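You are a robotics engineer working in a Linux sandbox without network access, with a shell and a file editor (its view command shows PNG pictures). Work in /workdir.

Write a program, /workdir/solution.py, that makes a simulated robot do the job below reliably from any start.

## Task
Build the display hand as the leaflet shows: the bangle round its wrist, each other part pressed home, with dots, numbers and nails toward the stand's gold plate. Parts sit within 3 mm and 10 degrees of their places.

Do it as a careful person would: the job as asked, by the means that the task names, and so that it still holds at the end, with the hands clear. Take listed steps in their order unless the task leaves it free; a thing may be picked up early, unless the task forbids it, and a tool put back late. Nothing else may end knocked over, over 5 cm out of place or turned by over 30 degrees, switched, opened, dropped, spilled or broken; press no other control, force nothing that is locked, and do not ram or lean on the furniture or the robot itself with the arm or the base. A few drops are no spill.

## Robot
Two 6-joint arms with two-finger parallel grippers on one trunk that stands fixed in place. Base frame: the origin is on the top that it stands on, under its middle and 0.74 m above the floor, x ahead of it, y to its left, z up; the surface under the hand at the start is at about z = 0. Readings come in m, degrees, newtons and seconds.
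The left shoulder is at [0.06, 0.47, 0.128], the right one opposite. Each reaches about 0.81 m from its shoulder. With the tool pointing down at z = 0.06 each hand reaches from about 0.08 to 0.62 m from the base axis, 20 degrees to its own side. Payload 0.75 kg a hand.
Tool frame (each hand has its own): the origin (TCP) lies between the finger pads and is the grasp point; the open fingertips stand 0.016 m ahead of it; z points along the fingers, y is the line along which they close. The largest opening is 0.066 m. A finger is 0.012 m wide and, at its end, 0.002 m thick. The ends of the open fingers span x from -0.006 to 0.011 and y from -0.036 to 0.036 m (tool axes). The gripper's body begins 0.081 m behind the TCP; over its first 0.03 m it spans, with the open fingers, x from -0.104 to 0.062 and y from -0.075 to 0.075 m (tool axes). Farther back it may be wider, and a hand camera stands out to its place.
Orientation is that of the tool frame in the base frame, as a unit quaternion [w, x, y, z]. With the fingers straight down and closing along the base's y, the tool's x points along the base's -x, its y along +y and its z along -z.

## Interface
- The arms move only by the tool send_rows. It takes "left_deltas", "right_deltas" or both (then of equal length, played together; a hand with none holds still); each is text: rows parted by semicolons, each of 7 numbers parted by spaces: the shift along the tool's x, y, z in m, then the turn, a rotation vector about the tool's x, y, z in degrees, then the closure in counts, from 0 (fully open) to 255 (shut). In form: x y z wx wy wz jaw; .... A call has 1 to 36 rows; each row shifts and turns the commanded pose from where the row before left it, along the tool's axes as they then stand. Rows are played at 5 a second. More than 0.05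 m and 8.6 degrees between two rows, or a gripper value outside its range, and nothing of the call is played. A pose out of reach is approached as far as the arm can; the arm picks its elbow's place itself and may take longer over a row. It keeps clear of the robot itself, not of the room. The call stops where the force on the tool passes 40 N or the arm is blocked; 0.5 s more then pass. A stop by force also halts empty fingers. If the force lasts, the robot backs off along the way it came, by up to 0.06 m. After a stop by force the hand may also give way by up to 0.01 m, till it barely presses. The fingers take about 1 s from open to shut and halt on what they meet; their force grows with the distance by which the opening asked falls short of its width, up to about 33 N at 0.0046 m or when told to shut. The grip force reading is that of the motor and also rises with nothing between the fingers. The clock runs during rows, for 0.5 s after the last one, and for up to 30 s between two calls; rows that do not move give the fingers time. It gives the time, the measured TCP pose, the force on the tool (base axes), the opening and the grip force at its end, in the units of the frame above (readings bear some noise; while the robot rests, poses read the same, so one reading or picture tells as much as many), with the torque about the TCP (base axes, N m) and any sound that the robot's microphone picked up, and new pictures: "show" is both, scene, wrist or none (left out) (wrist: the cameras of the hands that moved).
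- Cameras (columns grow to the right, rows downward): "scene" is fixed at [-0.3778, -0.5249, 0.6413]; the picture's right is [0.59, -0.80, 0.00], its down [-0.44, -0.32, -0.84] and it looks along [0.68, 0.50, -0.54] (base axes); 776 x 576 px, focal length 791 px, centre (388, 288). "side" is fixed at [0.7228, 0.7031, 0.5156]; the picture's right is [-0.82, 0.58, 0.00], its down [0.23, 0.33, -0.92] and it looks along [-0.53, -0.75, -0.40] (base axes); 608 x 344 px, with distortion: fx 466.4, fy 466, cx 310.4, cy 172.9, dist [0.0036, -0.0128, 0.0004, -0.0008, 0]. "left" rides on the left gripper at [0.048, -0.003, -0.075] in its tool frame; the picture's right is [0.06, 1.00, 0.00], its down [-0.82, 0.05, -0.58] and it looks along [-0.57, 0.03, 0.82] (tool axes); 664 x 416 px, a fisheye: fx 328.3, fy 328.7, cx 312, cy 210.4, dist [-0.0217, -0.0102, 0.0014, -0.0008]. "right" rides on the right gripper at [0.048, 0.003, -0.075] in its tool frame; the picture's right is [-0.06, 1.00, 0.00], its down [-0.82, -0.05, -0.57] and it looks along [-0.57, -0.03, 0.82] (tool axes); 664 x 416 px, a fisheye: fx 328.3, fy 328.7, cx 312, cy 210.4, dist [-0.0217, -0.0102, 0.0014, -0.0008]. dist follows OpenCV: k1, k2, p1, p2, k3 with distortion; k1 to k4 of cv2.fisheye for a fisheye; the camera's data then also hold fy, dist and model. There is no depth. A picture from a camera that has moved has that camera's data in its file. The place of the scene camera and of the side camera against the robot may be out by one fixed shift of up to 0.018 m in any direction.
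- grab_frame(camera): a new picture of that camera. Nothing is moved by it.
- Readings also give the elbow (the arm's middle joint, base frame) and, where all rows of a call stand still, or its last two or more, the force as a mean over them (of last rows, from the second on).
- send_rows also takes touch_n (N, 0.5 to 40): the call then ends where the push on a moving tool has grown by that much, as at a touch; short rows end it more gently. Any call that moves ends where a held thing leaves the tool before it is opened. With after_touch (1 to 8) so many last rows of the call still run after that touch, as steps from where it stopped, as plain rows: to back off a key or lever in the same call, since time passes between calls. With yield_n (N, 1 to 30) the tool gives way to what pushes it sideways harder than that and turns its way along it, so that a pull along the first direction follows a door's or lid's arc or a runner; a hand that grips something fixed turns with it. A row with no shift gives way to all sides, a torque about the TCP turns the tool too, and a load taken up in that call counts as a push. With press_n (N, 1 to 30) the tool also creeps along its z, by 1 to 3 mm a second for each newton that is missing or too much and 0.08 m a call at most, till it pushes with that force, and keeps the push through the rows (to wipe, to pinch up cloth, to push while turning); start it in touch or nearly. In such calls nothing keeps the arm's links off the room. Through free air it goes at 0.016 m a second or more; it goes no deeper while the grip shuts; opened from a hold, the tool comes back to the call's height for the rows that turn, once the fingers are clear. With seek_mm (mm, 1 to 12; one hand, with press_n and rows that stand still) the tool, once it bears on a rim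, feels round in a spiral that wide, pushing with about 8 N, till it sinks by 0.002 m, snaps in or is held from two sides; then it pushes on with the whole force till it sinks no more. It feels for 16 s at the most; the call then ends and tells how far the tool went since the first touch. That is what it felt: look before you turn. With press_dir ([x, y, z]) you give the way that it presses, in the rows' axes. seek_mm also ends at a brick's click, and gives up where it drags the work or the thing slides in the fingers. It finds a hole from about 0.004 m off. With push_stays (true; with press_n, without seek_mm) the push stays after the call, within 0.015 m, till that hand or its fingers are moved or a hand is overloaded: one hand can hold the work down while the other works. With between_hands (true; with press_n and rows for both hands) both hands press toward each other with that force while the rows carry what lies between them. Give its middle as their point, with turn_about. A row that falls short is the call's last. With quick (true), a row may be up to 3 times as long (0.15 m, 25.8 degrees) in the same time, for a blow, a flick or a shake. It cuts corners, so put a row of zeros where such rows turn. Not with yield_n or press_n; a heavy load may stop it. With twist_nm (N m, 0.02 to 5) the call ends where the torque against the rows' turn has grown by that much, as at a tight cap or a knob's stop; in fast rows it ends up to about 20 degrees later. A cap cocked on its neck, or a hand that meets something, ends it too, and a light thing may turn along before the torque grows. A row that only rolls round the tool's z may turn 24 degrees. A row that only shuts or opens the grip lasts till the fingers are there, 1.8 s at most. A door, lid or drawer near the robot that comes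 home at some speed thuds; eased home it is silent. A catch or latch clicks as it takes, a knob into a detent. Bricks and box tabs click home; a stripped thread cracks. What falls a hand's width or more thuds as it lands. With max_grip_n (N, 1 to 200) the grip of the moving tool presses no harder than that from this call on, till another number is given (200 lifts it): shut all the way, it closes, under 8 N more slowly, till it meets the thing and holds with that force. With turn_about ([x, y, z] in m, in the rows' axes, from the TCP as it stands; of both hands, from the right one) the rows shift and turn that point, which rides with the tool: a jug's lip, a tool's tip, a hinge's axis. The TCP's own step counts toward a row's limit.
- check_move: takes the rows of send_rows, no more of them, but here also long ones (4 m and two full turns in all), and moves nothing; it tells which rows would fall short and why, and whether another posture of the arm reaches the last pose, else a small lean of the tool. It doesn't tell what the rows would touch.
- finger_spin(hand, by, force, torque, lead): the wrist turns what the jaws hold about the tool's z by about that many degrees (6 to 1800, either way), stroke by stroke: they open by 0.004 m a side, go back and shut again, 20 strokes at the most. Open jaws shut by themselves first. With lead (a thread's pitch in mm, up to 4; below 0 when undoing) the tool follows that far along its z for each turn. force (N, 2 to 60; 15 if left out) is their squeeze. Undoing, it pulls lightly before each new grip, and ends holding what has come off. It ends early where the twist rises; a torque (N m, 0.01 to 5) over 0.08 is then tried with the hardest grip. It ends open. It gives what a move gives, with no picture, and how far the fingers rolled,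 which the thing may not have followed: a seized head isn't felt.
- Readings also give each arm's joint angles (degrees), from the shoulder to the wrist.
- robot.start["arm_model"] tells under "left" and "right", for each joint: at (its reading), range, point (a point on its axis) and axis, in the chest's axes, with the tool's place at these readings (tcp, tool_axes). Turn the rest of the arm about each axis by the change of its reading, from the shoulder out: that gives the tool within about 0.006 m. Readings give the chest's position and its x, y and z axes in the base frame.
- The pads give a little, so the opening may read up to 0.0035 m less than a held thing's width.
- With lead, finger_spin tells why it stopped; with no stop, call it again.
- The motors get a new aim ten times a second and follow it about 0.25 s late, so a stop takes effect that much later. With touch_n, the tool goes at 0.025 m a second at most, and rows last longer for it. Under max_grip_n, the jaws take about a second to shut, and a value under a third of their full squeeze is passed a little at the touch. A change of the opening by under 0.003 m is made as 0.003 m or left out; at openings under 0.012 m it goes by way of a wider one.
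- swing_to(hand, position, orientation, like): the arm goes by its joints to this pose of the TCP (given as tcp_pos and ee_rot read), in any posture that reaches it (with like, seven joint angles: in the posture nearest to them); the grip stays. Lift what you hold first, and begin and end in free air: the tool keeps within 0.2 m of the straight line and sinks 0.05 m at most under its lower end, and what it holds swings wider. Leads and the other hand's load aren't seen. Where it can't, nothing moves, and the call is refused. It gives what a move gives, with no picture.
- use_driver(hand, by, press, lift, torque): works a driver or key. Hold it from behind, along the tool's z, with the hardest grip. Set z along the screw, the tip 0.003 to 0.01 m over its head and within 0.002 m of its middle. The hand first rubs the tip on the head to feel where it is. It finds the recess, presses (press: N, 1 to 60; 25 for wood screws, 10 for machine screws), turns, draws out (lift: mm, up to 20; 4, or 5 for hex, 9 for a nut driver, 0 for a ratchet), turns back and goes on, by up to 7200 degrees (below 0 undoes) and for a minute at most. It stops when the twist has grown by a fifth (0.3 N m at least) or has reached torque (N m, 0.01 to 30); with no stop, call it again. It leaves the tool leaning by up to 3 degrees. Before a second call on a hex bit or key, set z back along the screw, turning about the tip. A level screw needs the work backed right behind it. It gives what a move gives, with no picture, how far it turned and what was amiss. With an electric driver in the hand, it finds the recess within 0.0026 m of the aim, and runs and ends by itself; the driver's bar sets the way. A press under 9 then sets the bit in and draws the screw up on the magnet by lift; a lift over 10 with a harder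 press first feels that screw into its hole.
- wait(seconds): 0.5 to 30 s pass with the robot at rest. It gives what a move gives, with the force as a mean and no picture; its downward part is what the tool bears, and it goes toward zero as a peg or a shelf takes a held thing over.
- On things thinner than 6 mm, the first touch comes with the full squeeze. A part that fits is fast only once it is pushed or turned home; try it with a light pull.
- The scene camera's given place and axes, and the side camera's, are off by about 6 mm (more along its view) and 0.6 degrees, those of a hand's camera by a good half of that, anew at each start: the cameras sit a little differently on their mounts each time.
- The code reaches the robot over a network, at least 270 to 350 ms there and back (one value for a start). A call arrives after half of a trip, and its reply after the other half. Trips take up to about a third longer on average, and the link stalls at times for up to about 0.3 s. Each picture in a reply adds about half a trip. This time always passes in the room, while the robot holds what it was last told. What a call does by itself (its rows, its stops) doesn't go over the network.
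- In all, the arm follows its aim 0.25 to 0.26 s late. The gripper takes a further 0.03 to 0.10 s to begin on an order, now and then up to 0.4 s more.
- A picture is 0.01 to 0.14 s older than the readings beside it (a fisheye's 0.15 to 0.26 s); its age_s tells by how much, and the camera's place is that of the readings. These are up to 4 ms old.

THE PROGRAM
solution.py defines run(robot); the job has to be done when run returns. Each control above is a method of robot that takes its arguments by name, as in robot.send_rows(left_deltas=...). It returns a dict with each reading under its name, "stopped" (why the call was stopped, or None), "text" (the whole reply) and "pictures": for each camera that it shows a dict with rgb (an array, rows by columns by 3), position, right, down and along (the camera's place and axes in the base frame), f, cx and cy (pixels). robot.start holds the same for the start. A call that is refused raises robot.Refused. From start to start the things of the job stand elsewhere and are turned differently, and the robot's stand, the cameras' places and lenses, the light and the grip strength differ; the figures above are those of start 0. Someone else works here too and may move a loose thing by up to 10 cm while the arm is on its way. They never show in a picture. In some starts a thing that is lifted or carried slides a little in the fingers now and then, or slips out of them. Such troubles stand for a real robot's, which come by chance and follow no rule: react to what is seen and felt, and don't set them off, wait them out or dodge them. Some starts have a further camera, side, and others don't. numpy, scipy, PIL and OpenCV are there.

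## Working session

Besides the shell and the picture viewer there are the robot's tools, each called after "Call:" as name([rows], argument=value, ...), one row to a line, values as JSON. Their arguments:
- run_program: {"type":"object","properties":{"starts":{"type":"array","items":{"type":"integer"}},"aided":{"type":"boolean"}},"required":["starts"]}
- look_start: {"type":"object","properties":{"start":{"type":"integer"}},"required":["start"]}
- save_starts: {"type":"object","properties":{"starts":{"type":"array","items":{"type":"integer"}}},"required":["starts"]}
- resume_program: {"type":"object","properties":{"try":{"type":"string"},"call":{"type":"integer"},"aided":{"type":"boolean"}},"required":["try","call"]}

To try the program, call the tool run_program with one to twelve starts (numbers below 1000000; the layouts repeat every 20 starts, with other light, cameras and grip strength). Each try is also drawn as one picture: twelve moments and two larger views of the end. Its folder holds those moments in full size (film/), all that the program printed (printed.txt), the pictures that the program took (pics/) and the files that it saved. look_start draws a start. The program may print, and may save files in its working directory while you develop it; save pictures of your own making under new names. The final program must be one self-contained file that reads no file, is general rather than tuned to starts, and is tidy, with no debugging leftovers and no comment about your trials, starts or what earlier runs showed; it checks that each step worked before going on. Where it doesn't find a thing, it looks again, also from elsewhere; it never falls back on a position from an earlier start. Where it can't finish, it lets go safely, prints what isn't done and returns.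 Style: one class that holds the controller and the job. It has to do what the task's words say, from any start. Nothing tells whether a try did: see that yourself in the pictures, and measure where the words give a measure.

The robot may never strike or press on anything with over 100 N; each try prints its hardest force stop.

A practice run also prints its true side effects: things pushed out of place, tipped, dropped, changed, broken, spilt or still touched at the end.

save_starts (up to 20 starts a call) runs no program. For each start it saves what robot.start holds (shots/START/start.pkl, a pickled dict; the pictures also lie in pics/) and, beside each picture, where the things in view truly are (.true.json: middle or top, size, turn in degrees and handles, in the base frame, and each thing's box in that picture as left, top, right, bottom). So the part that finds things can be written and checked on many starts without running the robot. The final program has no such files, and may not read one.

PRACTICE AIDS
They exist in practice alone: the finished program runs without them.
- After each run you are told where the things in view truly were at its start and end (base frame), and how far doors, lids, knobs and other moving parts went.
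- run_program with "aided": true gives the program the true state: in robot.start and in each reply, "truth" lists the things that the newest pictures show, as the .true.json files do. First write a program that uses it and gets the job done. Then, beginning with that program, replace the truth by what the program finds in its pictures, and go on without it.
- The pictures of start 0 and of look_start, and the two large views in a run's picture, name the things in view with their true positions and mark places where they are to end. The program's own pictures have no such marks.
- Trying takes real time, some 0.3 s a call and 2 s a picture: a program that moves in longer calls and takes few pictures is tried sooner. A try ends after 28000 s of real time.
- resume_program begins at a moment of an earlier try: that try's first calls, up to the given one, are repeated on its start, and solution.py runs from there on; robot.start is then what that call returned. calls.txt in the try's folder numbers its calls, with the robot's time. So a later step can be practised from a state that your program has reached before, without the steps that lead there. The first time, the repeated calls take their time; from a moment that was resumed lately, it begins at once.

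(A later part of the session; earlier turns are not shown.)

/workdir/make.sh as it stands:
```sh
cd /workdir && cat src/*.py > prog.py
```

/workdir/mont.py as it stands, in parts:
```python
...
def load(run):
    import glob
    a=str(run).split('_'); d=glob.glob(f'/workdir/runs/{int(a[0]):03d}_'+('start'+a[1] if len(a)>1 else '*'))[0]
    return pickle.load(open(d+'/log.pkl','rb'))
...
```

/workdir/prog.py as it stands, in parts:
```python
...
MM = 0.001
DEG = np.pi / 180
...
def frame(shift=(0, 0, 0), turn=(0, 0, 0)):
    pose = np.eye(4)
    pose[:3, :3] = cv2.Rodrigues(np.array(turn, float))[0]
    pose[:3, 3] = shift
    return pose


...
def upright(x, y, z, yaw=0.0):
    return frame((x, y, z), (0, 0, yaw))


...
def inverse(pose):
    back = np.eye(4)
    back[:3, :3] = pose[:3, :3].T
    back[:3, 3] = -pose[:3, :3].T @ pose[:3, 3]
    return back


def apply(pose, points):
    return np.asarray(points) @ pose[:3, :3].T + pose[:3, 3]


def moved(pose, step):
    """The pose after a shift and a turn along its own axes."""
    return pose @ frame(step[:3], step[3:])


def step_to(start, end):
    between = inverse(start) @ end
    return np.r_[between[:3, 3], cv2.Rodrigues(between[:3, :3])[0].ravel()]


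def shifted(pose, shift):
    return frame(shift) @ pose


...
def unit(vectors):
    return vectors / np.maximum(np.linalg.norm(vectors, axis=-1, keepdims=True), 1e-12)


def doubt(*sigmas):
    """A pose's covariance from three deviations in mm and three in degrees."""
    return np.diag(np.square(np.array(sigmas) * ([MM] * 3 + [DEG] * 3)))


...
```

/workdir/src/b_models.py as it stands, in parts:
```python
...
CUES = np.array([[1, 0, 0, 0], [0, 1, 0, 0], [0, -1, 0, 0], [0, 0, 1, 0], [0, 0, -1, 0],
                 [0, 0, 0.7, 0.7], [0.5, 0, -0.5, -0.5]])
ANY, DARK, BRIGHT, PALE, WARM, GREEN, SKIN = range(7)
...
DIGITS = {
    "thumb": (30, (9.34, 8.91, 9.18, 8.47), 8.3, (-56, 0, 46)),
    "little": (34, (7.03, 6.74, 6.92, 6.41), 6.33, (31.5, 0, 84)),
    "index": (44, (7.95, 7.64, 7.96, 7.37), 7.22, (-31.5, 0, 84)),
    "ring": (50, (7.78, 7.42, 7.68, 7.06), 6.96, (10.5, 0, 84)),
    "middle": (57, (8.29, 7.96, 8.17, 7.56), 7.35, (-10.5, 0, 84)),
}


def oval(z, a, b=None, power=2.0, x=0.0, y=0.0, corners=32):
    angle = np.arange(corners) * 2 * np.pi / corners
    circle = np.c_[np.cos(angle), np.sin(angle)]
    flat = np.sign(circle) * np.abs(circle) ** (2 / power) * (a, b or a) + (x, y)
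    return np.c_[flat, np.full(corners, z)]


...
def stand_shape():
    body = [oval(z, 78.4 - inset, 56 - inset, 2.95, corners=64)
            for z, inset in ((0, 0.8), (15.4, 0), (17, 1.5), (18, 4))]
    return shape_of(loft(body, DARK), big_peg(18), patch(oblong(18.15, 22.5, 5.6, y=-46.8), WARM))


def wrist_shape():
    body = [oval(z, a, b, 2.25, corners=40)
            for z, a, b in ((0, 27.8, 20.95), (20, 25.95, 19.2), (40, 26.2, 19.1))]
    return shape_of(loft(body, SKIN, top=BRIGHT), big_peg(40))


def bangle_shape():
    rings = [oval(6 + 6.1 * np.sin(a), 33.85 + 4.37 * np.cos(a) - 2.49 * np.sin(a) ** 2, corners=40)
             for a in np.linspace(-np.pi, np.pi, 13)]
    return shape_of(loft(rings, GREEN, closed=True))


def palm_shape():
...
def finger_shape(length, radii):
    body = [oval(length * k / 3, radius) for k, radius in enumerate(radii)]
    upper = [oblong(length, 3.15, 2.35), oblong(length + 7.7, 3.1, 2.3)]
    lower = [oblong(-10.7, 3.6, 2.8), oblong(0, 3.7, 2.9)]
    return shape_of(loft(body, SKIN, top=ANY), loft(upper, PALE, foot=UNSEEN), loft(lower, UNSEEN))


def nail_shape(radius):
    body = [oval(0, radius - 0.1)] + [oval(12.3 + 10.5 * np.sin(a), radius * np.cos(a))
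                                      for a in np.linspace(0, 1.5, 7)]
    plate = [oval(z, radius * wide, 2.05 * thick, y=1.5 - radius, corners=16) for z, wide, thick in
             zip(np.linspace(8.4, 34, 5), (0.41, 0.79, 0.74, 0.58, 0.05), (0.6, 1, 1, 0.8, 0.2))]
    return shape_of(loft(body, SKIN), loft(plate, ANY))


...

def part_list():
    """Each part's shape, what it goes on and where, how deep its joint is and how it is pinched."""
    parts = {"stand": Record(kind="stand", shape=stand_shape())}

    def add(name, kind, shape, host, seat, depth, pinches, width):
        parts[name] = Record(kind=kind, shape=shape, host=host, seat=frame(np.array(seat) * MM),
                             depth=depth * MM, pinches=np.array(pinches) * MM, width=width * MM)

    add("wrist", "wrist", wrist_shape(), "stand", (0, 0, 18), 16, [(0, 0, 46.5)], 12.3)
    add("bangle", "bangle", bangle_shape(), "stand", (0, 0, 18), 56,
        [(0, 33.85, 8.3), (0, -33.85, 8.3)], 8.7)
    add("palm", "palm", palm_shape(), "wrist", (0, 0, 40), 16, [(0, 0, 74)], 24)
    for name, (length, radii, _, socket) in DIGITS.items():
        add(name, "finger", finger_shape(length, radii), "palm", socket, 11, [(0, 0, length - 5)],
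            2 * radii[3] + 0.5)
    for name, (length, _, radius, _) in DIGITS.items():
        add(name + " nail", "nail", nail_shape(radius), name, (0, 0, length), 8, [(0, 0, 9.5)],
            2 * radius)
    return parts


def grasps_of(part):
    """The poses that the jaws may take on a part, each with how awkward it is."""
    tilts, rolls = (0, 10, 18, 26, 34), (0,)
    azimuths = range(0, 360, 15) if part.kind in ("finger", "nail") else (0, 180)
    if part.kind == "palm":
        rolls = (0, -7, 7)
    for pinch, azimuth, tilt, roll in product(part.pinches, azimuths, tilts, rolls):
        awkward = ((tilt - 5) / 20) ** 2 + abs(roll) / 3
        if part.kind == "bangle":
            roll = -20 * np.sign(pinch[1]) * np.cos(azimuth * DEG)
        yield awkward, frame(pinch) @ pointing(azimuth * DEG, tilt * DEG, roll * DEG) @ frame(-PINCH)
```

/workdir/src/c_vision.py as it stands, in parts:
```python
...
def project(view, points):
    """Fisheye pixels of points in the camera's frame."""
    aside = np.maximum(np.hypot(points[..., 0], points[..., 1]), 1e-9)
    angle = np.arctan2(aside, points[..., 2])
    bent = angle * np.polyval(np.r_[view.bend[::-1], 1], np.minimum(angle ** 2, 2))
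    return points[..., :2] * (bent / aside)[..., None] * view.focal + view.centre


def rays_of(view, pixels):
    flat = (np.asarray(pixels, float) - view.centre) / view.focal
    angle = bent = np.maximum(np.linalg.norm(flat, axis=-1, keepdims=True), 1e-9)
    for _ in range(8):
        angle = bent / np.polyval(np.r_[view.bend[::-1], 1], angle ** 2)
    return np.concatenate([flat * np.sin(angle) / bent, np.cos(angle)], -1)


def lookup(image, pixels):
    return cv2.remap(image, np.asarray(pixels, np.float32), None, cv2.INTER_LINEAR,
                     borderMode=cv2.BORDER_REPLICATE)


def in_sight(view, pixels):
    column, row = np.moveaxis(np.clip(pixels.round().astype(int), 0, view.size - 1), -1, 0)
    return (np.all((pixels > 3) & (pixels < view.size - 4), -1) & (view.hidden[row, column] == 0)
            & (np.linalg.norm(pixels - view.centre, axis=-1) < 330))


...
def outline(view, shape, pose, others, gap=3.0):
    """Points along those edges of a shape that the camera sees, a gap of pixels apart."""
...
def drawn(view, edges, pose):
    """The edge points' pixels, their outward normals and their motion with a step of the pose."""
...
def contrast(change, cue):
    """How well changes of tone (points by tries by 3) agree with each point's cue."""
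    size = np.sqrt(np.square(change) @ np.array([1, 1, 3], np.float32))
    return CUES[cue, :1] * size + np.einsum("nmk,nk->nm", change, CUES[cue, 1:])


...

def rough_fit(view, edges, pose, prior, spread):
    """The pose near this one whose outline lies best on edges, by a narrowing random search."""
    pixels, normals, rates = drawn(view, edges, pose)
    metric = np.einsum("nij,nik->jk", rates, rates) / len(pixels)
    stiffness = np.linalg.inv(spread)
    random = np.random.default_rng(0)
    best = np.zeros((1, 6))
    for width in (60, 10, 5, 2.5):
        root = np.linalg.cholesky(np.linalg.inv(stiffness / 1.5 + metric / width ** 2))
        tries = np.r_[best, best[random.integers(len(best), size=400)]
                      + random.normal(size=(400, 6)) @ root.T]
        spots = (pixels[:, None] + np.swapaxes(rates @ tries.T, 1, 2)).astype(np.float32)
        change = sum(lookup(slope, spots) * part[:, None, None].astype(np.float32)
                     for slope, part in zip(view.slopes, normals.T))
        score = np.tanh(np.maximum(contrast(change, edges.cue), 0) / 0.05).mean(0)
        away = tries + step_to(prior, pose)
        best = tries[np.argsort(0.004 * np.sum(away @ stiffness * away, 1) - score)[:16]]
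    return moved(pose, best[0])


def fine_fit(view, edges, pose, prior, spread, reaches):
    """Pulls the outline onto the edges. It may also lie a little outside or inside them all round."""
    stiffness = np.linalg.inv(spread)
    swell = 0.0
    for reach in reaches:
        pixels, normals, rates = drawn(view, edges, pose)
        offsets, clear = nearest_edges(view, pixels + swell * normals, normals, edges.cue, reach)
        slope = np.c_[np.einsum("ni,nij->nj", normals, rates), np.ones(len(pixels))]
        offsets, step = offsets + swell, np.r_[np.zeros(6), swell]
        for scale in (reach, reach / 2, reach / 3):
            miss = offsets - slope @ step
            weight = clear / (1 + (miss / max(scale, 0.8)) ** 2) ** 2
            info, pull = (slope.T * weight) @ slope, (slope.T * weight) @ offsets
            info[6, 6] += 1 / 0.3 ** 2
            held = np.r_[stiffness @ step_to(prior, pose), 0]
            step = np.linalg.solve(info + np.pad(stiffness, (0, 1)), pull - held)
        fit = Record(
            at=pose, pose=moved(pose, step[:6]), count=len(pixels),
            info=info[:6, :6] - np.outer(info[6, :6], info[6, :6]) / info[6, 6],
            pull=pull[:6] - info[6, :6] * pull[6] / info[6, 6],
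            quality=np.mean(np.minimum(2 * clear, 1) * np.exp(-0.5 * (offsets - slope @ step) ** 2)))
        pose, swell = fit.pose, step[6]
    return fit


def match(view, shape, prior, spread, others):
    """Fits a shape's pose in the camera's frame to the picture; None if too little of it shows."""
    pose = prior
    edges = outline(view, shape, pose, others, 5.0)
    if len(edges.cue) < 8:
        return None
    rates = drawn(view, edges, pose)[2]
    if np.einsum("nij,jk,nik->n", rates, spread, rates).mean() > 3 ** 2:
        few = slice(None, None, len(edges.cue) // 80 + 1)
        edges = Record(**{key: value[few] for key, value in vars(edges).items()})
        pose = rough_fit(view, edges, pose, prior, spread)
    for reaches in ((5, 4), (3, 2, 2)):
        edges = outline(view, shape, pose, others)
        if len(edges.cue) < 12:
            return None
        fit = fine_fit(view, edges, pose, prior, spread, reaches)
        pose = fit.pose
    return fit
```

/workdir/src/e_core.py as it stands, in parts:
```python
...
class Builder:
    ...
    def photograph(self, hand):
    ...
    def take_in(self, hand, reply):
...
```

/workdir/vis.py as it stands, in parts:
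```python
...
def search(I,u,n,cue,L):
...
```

View /workdir/v/m.png

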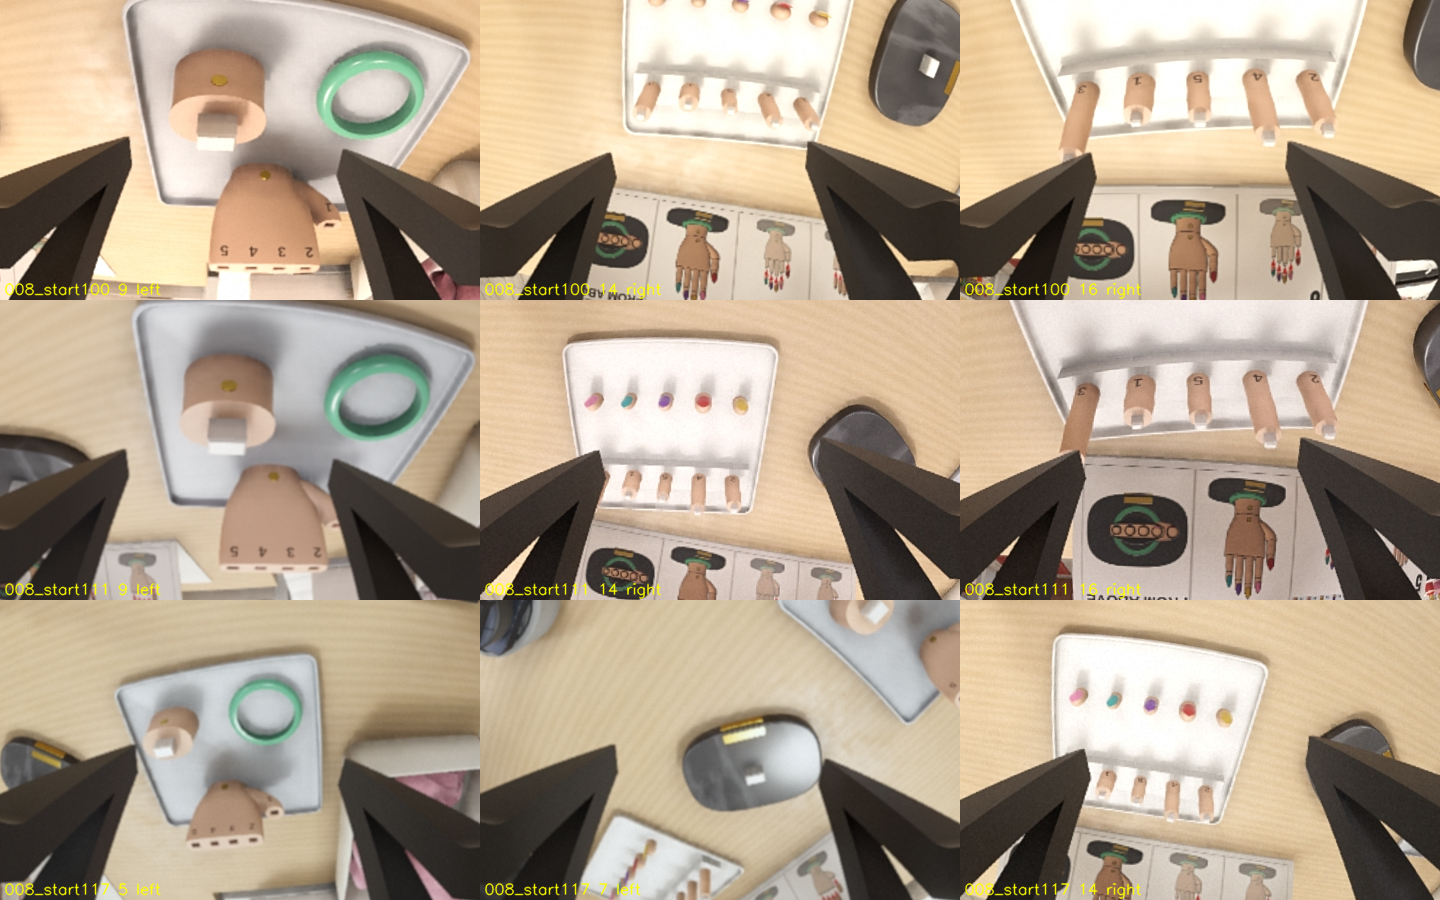

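```bash
cd /workdir && python3 - <<'E'
p='src/b_models.py'; s=open(p).read()
s=s.replace('''    "middle": (57, (8.29, 7.96, 8.17, 7.56), 7.35, (-10.5, 0, 84)),
}
''','''    "middle": (57, (8.29, 7.96, 8.17, 7.56), 7.35, (-10.5, 0, 84)),
}
# Colours as warmth and redness, and the colour of each finger's nail on the leaflet.
TINTS = {"black": (0.03, 0.01), "skin": (0.33, 0.05), "jade": (-0.17, -0.55), "red": (0.9, 0.85),
         "pink": (0.25, 0.58), "gold": (0.68, -0.32), "purple": (-0.15, 0.9), "teal": (-0.48, -0.52)}
POLISH = {"thumb": "red", "index": "pink", "middle": "gold", "ring": "purple", "little": "teal"}
''')
a=s.index('def part_list():')
s=s[:a]+'''def mark_of(centre, size, beside, facing, cue, strength):
    """A mark that tells a part's front: points on it and on either side of it."""
    points = np.array(list(product(*[np.linspace(-1, 1, 5)] * 3))) * size + centre
    return Record(points=np.array([points, points + beside, points - beside]) * MM,
                  facing=np.array(facing), cue=cue, strength=strength)


def part_list():
    """For each part: its looks, what it goes on and where, how deep, and where it is pinched."""
    parts = {}

    def add(name, kind, shape, tint, spots, mark, floor, host=None, seat=(0, 0, 0), depth=0,
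            pinches=(), width=0):
        parts[name] = Record(
            kind=kind, shape=shape, tint=np.array(TINTS[tint]), spots=np.array(spots) * MM, mark=mark,
            floor=floor * MM, host=host, seat=frame(np.array(seat) * MM), depth=depth * MM,
            pinches=np.array(pinches) * MM, width=width * MM)

    add("stand", "stand", stand_shape(), "black", oval(18, 62, 32, corners=8),
        mark_of((0, -46.8, 18), (7, 3, 0), (33, 0, 0), (0, 0, 1), WARM, 0.12), 0)
    add("wrist", "wrist", wrist_shape(), "skin", oval(30, 19, 12, corners=6),
        mark_of((0, -19.6, 28), (2, 0, 2), (9, 0, 0), (0, -1, 0), WARM, 0.1), 4,
        "stand", (0, 0, 18), 16, [(0, 0, 45.5)], 12.3)
    add("bangle", "bangle", bangle_shape(), "jade", oval(6, 33.85, corners=8), None, 4,
        "stand", (0, 0, 18), 56, [(0, 33.85, 6.5), (0, -33.85, 6.5)], 8.7)
    add("palm", "palm", palm_shape(), "skin", [(0, 0, 20), (-25, 0, 60), (25, 0, 60), (-48, 0, 33)],
        None, 4, "wrist", (0, 0, 40), 16, [(0, 0, 72)], 24)
    for name, (length, radii, _, socket) in DIGITS.items():
        add(name, "finger", finger_shape(length, radii), "skin", [(0, 0, 3), (0, 0, length / 3)],
            mark_of((0, -radii[0] + 0.4, 8), (2, 0, 2), (0, 0, 6), (0, -1, 0), DARK, 0.04), 17,
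            "palm", socket, 11, [(0, 0, length - 9), (0, 0, length - 5)], 2 * radii[3] + 0.3)
    for name, (length, _, radius, _) in DIGITS.items():
        add(name + " nail", "nail", nail_shape(radius), POLISH[name],
            [(x, 1 - radius, z) for x in (-1.5, 1.5) for z in (22, 27)], None, 4,
            name, (0, 0, length), 8, [(0, 0, 8.5)], 2 * radius + 0.4)
    return parts


def rests_of(part):
    """The poses in which a part may stand, seen from the table beneath it."""
    turns = {"stand": range(0, 360, 15), "wrist": range(0, 180, 20), "palm": range(0, 360, 15),
             "nail": range(0, 360, 45)}.get(part.kind, [90])
    return [upright(0, 0, part.floor, turn * DEG) for turn in turns]


'''+s[s.index('def grasps_of(part):'):]
open(p,'w').write(s)

p='src/c_vision.py'; s=open(p).read()
a=s.index('def rough_fit('); b=s.index('def fine_fit(')
s=s[:a]+'''def evidence(view, drawing, cue, steps):
    """How well a drawn outline lies on edges after each of some small steps of its pose."""
    pixels, normals, rates = drawing
    spots = (pixels[:, None] + np.swapaxes(rates @ steps.T, 1, 2)).astype(np.float32)
    change = sum(lookup(slope, spots) * part[:, None, None].astype(np.float32)
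                 for slope, part in zip(view.slopes, normals.T))
    return np.tanh(np.maximum(contrast(change, cue), 0) / 0.05).mean(0)


def thinned(edges, most):
    few = slice(None, None, len(edges.cue) // most + 1)
    return Record(**{key: value[few] for key, value in vars(edges).items()})


def rough_fit(view, edges, pose, prior, spread):
    """The pose near this one whose outline lies best on edges, by a narrowing random search."""
    drawing = drawn(view, edges, pose)
    metric = np.einsum("nij,nik->jk", drawing[2], drawing[2]) / len(edges.cue)
    stiffness = np.linalg.inv(spread)
    random = np.random.default_rng(0)
    best = np.zeros((1, 6))
    for width in (60, 10, 5, 2.5):
        root = np.linalg.cholesky(np.linalg.inv(stiffness / 1.5 + metric / width ** 2))
        tries = np.r_[best, best[random.integers(len(best), size=400)]
                      + random.normal(size=(400, 6)) @ root.T]
        away = tries + step_to(prior, pose)
        cost = 0.004 * np.sum(away @ stiffness * away, 1) - evidence(view, drawing, edges.cue, tries)
        best = tries[np.argsort(cost)[:16]]
    return moved(pose, best[0])


'''+s[b:]
s=s.replace('''        few = slice(None, None, len(edges.cue) // 80 + 1)
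        edges = Record(**{key: value[few] for key, value in vars(edges).items()})
        pose = rough_fit(view, edges, pose, prior, spread)
''','''        pose = rough_fit(view, thinned(edges, 80), pose, prior, spread)
''')
s=s.rstrip('\n')+'''


def colouring(view, part, points):
    """How like a part's own colour the picture is at points (spots by tries by 3) before the camera."""
    pixels = project(view, points)
    size = np.linalg.norm(part.tint)
    way = part.tint / size
    off = lookup(view.tones, pixels)[..., 1:] - part.tint
    off = np.hypot(off @ way / (0.1 + 0.4 * size), off @ (way[::-1] * (1, -1)) / (0.1 + 0.15 * size))
    return np.mean(np.exp(-0.5 * off ** 2) * in_sight(view, pixels), 0)


def marking(view, mark, pose):
    """How plainly a mark shows: above 1 if it is there. Where it is out of sight, 0.5."""
    points = apply(pose, mark.points)
    pixels = project(view, points)
    if not in_sight(view, pixels).all() or unit(points[0].mean(0)) @ pose[:3, :3] @ mark.facing > -0.3:
        return 0.5
    tones = lookup(view.tones, pixels).mean(1)
    change = (tones[1:] - tones[0]) / (tones[0, 0] + 25, 1, 1)
    return (change @ CUES[mark.cue, 1:]).min() / mark.strength


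def scan(view, camera, part, rests, centre, radius, count):
    """The likeliest poses of a part that is in one of its rests somewhere round a point."""
    size = np.ptp(part.shape.cloud[:, :2], axis=0).max()
    cell = 24 * MM if size < 30 * MM else 39 * MM
    shifts = np.array(list(product(*[np.linspace(-cell / 2, cell / 2, 13)] * 2, [0])))
    back, found = inverse(camera), []
    for x, y in product(np.arange(-radius, radius + cell / 2, cell), repeat=2):
        for rest in rests if np.hypot(x, y) < radius + cell else []:
            place = shifted(rest, (centre[0] + x, centre[1] + y, 0))
            colour = colouring(view, part, apply(back, apply(place, part.spots)[:, None] + shifts))
            if colour.max() < 0.3:
                continue
            edges = thinned(outline(view, part.shape, back @ place, []), 60)
            if len(edges.cue) > 10:
                score = np.sqrt(colour) * evidence(view, drawn(view, edges, back @ place), edges.cue,
                                                   np.c_[shifts @ rest[:3, :3], 0 * shifts])
                found.append((score.max(), shifted(place, shifts[score.argmax()])))
    best = []
    for score, pose in sorted(found, key=lambda option: -option[0]):
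        if len(best) < count and score > 0.2 and all(
                np.abs(step_to(pose, other) / ([cell / 2] * 3 + [1] * 3)).max() > 1 for other in best):
            best.append(pose)
    return best
'''
open(p,'w').write(s)
E
sh make.sh
cat > t11.py <<'E'
# scan + match on the survey pictures
import pickle,glob,sys,time; from dbg import *
np.set_printoptions(precision=2)
PP=pickle.load(open('p008.pkl','rb'))
for d in sorted(glob.glob('runs/008_*'))[eval(sys.argv[1])]:
    L=pickle.load(open(d+'/log.pkl','rb'))
    class R:
        start=L[0][2]; Refused=Exception
        def grab_frame(s,camera): return s.r
    rb=R(); Builder.dbg_view=Builder.dbg_fit=lambda *a:None; b=Builder(rb)
    for i,(k,a,r) in enumerate(L[1:],1):
        if k!='grab_frame': b.take_in(a.get('hand') or ('left' if 'left_deltas' in a else 'right'),r); continue
        if i not in eval(sys.argv[2]): continue
        rb.r=r; v=b.photograph(a['camera']); cam=b.pose(v.camera); P=PP[d][i]
        names={5:['wrist','bangle','palm'],7:['stand'],9:['wrist','bangle','palm'],12:['stand'],14:list(b.parts)[4:],16:list(DIGITS)}[i]
        ray=cam[:3,:3]@rays_of(v,(312,100)); c=cam[:3,3]-ray*cam[2,3]/ray[2]; out=[]; t=time.time()
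        for n in names:
            part=b.parts[n]; res=[]
            for p in scan(v,cam,part,rests_of(part),c,0.16 if i not in(9,16) else 0.12,7 if part.kind=='finger' else 3):
                f=match(v,part.shape,inverse(cam)@p,doubt(3,3,6,2.5,2.5,10),[])
                if not f: continue
                col=colouring(v,part,apply(f.pose,part.spots)[:,None])[0]
                who=[m for m in P if np.linalg.norm(project(v,apply(P[m],(0,0,.01)))-project(v,apply(f.pose,(0,0,.01))))<8]
                yaw=step_to(P[n],f.pose)[5]/DEG if n in who else 0
                mk='' if not part.mark or n not in who else ' m%.1f/%.1f'%tuple(marking(v,part.mark,f.pose@upright(0,0,0,-yaw*DEG*(n in DIGITS)+w)) for w in (0,np.pi))
                res.append((f.quality*col**.5,'%s%.2f/%.2f'%('*' if n in who else who[0][:2]+':' if who else '',f.quality,col)+(' y%.0f'%yaw if abs(yaw)>5 and n!='bangle' else '')+mk))
            out.append(n[:3]+'N'*('nail' in n)+('' if n in P else '(unseen)')+' '+' '.join(x[1] for x in sorted(res,reverse=True)[:3]))
        print(d[-3:],i,'%.0fs'%(time.time()-t),' | '.join(out))
E
python3 t11.py 'slice(0,10,2)' '5,7,9'
```

```text
100 5 3s wri *0.95/0.86 y180 m0.5/0.5 *0.81/0.87 y-178 m0.5/0.5 ba:0.39/0.53 | ban *0.96/0.88 | pal *0.77/0.86 0.30/0.85 *0.23/0.85 y-165
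100 7 1s sta *0.85/0.67 m6.0/0.5 *0.76/0.67 y-180 m0.5/6.0 0.36/0.41
100 9 2s wri *0.86/0.92 y-180 m0.5/3.4 *0.86/0.91 y180 m0.5/3.4 0.20/0.39 | ban *0.95/0.92 | pal *0.81/0.71 *0.59/0.77 y-178 0.36/0.81
102 5 3s wri *0.93/0.79 y179 m0.5/0.5 *0.42/0.72 y125 m0.5/0.5 *0.40/0.76 y-144 m0.5/0.5 | ban *0.95/0.56 | pal *0.83/0.98 *0.56/0.80 y-180 0.37/0.84
102 7 2s sta *0.91/0.96 m6.3/0.5 *0.70/0.96 y-180 m0.5/6.3 0.36/0.65
102 9 2s wri *0.85/0.84 y180 m0.5/3.6 0.24/0.56 0.19/0.27 | ban *0.98/0.96 | pal *0.90/0.98 0.38/0.89 *0.35/0.98 y-125
106 5 2s wri *0.93/0.85 y180 m0.5/0.5 *0.44/0.79 y-126 m0.5/0.5 *0.32/0.87 y113 m0.5/0.5 | ban *0.94/0.90 | pal *0.81/0.98 *0.57/0.82 y-180 0.29/0.92
106 7 2s sta *0.94/0.84 m6.0/-0.1 *0.78/0.84 y-180 m-0.1/6.0 0.25/0.73
106 9 2s wri *0.84/0.89 y180 m0.5/3.3 *0.51/0.89 y-160 m0.5/-3.1 0.24/0.62 | ban *0.93/0.94 0.19/0.26 | pal *0.85/0.98 *0.43/0.98 y32 *0.34/0.98 y-124
108 5 2s wri *0.93/0.68 y-180 m0.5/0.5 0.31/0.95 0.27/0.97 | ban *0.96/0.83 | pal *0.88/0.95 *0.67/0.78 y-180 wr:0.33/0.77
108 7 2s sta *0.96/0.59 m6.5/-0.0 *0.95/0.60 m6.5/-0.0 *0.76/0.59 y180 m-0.0/6.5
108 9 2s wri *0.89/0.74 y-180 m0.5/4.0 0.30/0.81 0.22/0.82 | ban *0.96/0.87 0.23/0.28 | pal *0.92/0.72 *0.63/0.85 y-180 0.44/0.74
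111 5 3s wri *0.83/0.81 y180 m0.5/2.0 *0.42/0.76 y-114 m0.5/0.5 *0.38/0.86 y117 m0.5/-0.0 | ban *0.87/0.90 | pal *0.73/0.96 *0.56/0.80 y180 0.27/0.84
111 7 1s sta *0.83/0.95 m1.5/0.0 *0.73/0.95 y-179 m0.0/1.4 0.23/0.64
111 9 2s wri *0.88/0.83 y180 m0.5/3.6 *0.88/0.83 y179 m0.5/3.6 0.38/0.80 | ban *0.91/0.96 0.19/0.23 | pal *0.78/0.97 *0.55/0.98 y13 *0.42/0.93 y-166
```

```bash
cd /workdir && python3 t11.py 'slice(0,10,3)' '14,16'
```

```text
100 14 2s thu *0.92/0.96 y172 m0.2/0.5 mi:0.58/0.93 in:0.54/0.89 | lit *0.68/0.95 y170 m0.6/0.5 in:0.51/0.92 ri:0.48/0.93 | ind mi:0.80/0.93 *0.80/0.89 y171 m-0.6/0.5 ri:0.77/0.93 | rin *0.79/0.93 y169 m1.2/0.5 mi:0.78/0.93 in:0.78/0.89 | mid *0.82/0.93 y170 m0.8/0.5 ri:0.78/0.93 in:0.77/0.89 | thuN *0.97/0.84 y-9 | litN(unseen)  | indN(unseen)  | rinN(unseen)  | midN *0.87/0.90 *0.76/0.40 y80
100 16 1s thu *0.80/0.92 y170 m1.5/0.5 li:0.63/0.95 0.57/0.93 | lit *0.72/0.93 y174 m1.9/0.5 ri:0.45/0.93 th:0.42/0.90 | ind *0.77/0.91 y169 m2.1/0.5 ri:0.70/0.95 li:0.64/0.93 | rin *0.82/0.95 y176 m4.1/0.5 in:0.70/0.91 mi:0.56/0.86 | mid ri:0.80/0.95 *0.83/0.86 y176 m-0.5/0.5 in:0.67/0.90
104 14 2s thu *0.82/0.94 y-179 m1.8/0.5 in:0.60/0.92 ri:0.59/0.95 | lit *0.80/0.93 y-179 m2.9/0.5 in:0.64/0.94 ri:0.63/0.94 | ind *0.84/0.92 y-179 m1.6/0.5 ri:0.82/0.95 mi:0.68/0.91 | rin *0.89/0.94 y180 m1.9/0.5 mi:0.70/0.93 in:0.69/0.91 | mid *0.79/0.91 y-180 m1.2/0.5 ri:0.76/0.92 *0.76/0.90 y-177 m1.8/0.5 | thuN *0.90/0.93 *0.62/0.20 y84 *0.62/0.14 y-93 | litN *0.86/0.78 0.41/0.78 *0.59/0.17 y-89 | indN *0.61/0.92 *0.45/0.56 y-178 *0.44/0.28 y87 | rinN *0.88/0.84 0.47/0.83 *0.64/0.17 y-89 | midN *0.98/0.68 *0.72/0.37 y87 *0.91/0.00 y-90
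104 16 1s thu *0.83/0.85 y-179 m1.3/0.5 0.61/0.87 li:0.57/0.92 | lit *0.75/0.89 y180 m3.2/0.5 ri:0.57/0.89 0.56/0.86 | ind ri:0.79/0.90 *0.76/0.87 y-179 m1.1/0.5 *0.71/0.87 y-171 m-1.0/0.5 | rin *0.82/0.90 y-176 m4.0/0.5 mi:0.85/0.79 in:0.72/0.87 | mid *0.89/0.79 y174 m1.5/0.5 *0.88/0.78 y179 m0.6/0.5 ri:0.79/0.90
108 14 2s thu *0.80/0.90 y176 m1.3/0.5 ri:0.57/0.90 mi:0.54/0.97 | lit *0.72/0.91 y176 m0.7/0.5 ri:0.55/0.91 in:0.54/0.90 | ind *0.77/0.90 y177 m0.3/0.5 mi:0.70/0.97 0.65/0.94 | rin mi:0.76/0.97 th:0.76/0.96 in:0.75/0.90 | mid *0.85/0.97 y175 m1.9/0.5 *0.81/0.97 y177 m0.1/0.5 in:0.75/0.90 | thuN *0.79/0.93 in:0.65/0.33 *0.50/0.15 y89 | litN *0.82/0.94 *0.44/0.23 y86 *0.54/0.10 y-138 | indN *0.98/0.93 *0.78/0.18 y86 *0.73/0.17 y-96 | rinN *0.77/0.84 in:0.96/0.34 *0.50/0.14 y83 | midN *0.86/0.90 0.60/0.61 0.53/0.49
108 16 1s thu *0.77/0.94 y173 m2.3/0.5 0.63/0.91 0.63/0.88 | lit *0.79/0.90 y177 m3.5/0.5 0.60/0.90 mi:0.49/0.96 | ind *0.85/0.93 y180 m2.4/0.5 ri:0.79/0.90 mi:0.64/0.98 | rin *0.84/0.90 y176 m4.5/0.5 mi:0.78/0.96 in:0.78/0.93 | mid *0.85/0.96 y178 m1.0/0.5 *0.84/0.96 y177 m-0.2/0.5 ri:0.84/0.90
117 14 2s thu *0.80/1.00 y178 m1.4/0.5 in:0.61/1.00 in:0.58/1.00 | lit *0.68/1.00 y179 m2.4/0.5 in:0.68/1.00 0.59/0.99 | ind ri:0.84/1.00 *0.82/1.00 y179 m0.2/0.5 li:0.59/1.00 | rin *0.90/1.00 y179 m2.6/0.5 in:0.75/1.00 li:0.56/0.99 | mid(unseen) ri:0.82/1.00 in:0.62/1.00 th:0.45/1.00 | thuN *0.59/0.99 *0.43/0.29 y90 *0.35/0.14 y-89 | litN *0.89/0.98 *0.58/0.17 y132 0.37/0.08 | indN *0.96/0.98 *0.75/0.26 y86 *0.69/0.17 y-91 | rinN(unseen) 0.49/0.97 0.33/0.74 0.32/0.20 | midN *0.98/0.99 *0.74/0.30 y88 *0.74/0.26 y-92
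117 16 1s thu *0.81/0.99 y-179 m1.0/0.5 0.61/0.99 in:0.55/1.00 | lit *0.75/1.00 y177 m2.2/0.5 ri:0.56/1.00 0.51/1.00 | ind *0.81/1.00 y-180 m1.0/0.5 ri:0.71/1.00 mi:0.72/0.90 | rin mi:0.93/0.91 *0.86/1.00 y179 m3.7/0.5 in:0.76/1.00 | mid *0.97/0.92 y179 m0.3/0.5 ri:0.83/1.00 *0.82/0.91 y178 m-0.6/0.5
```

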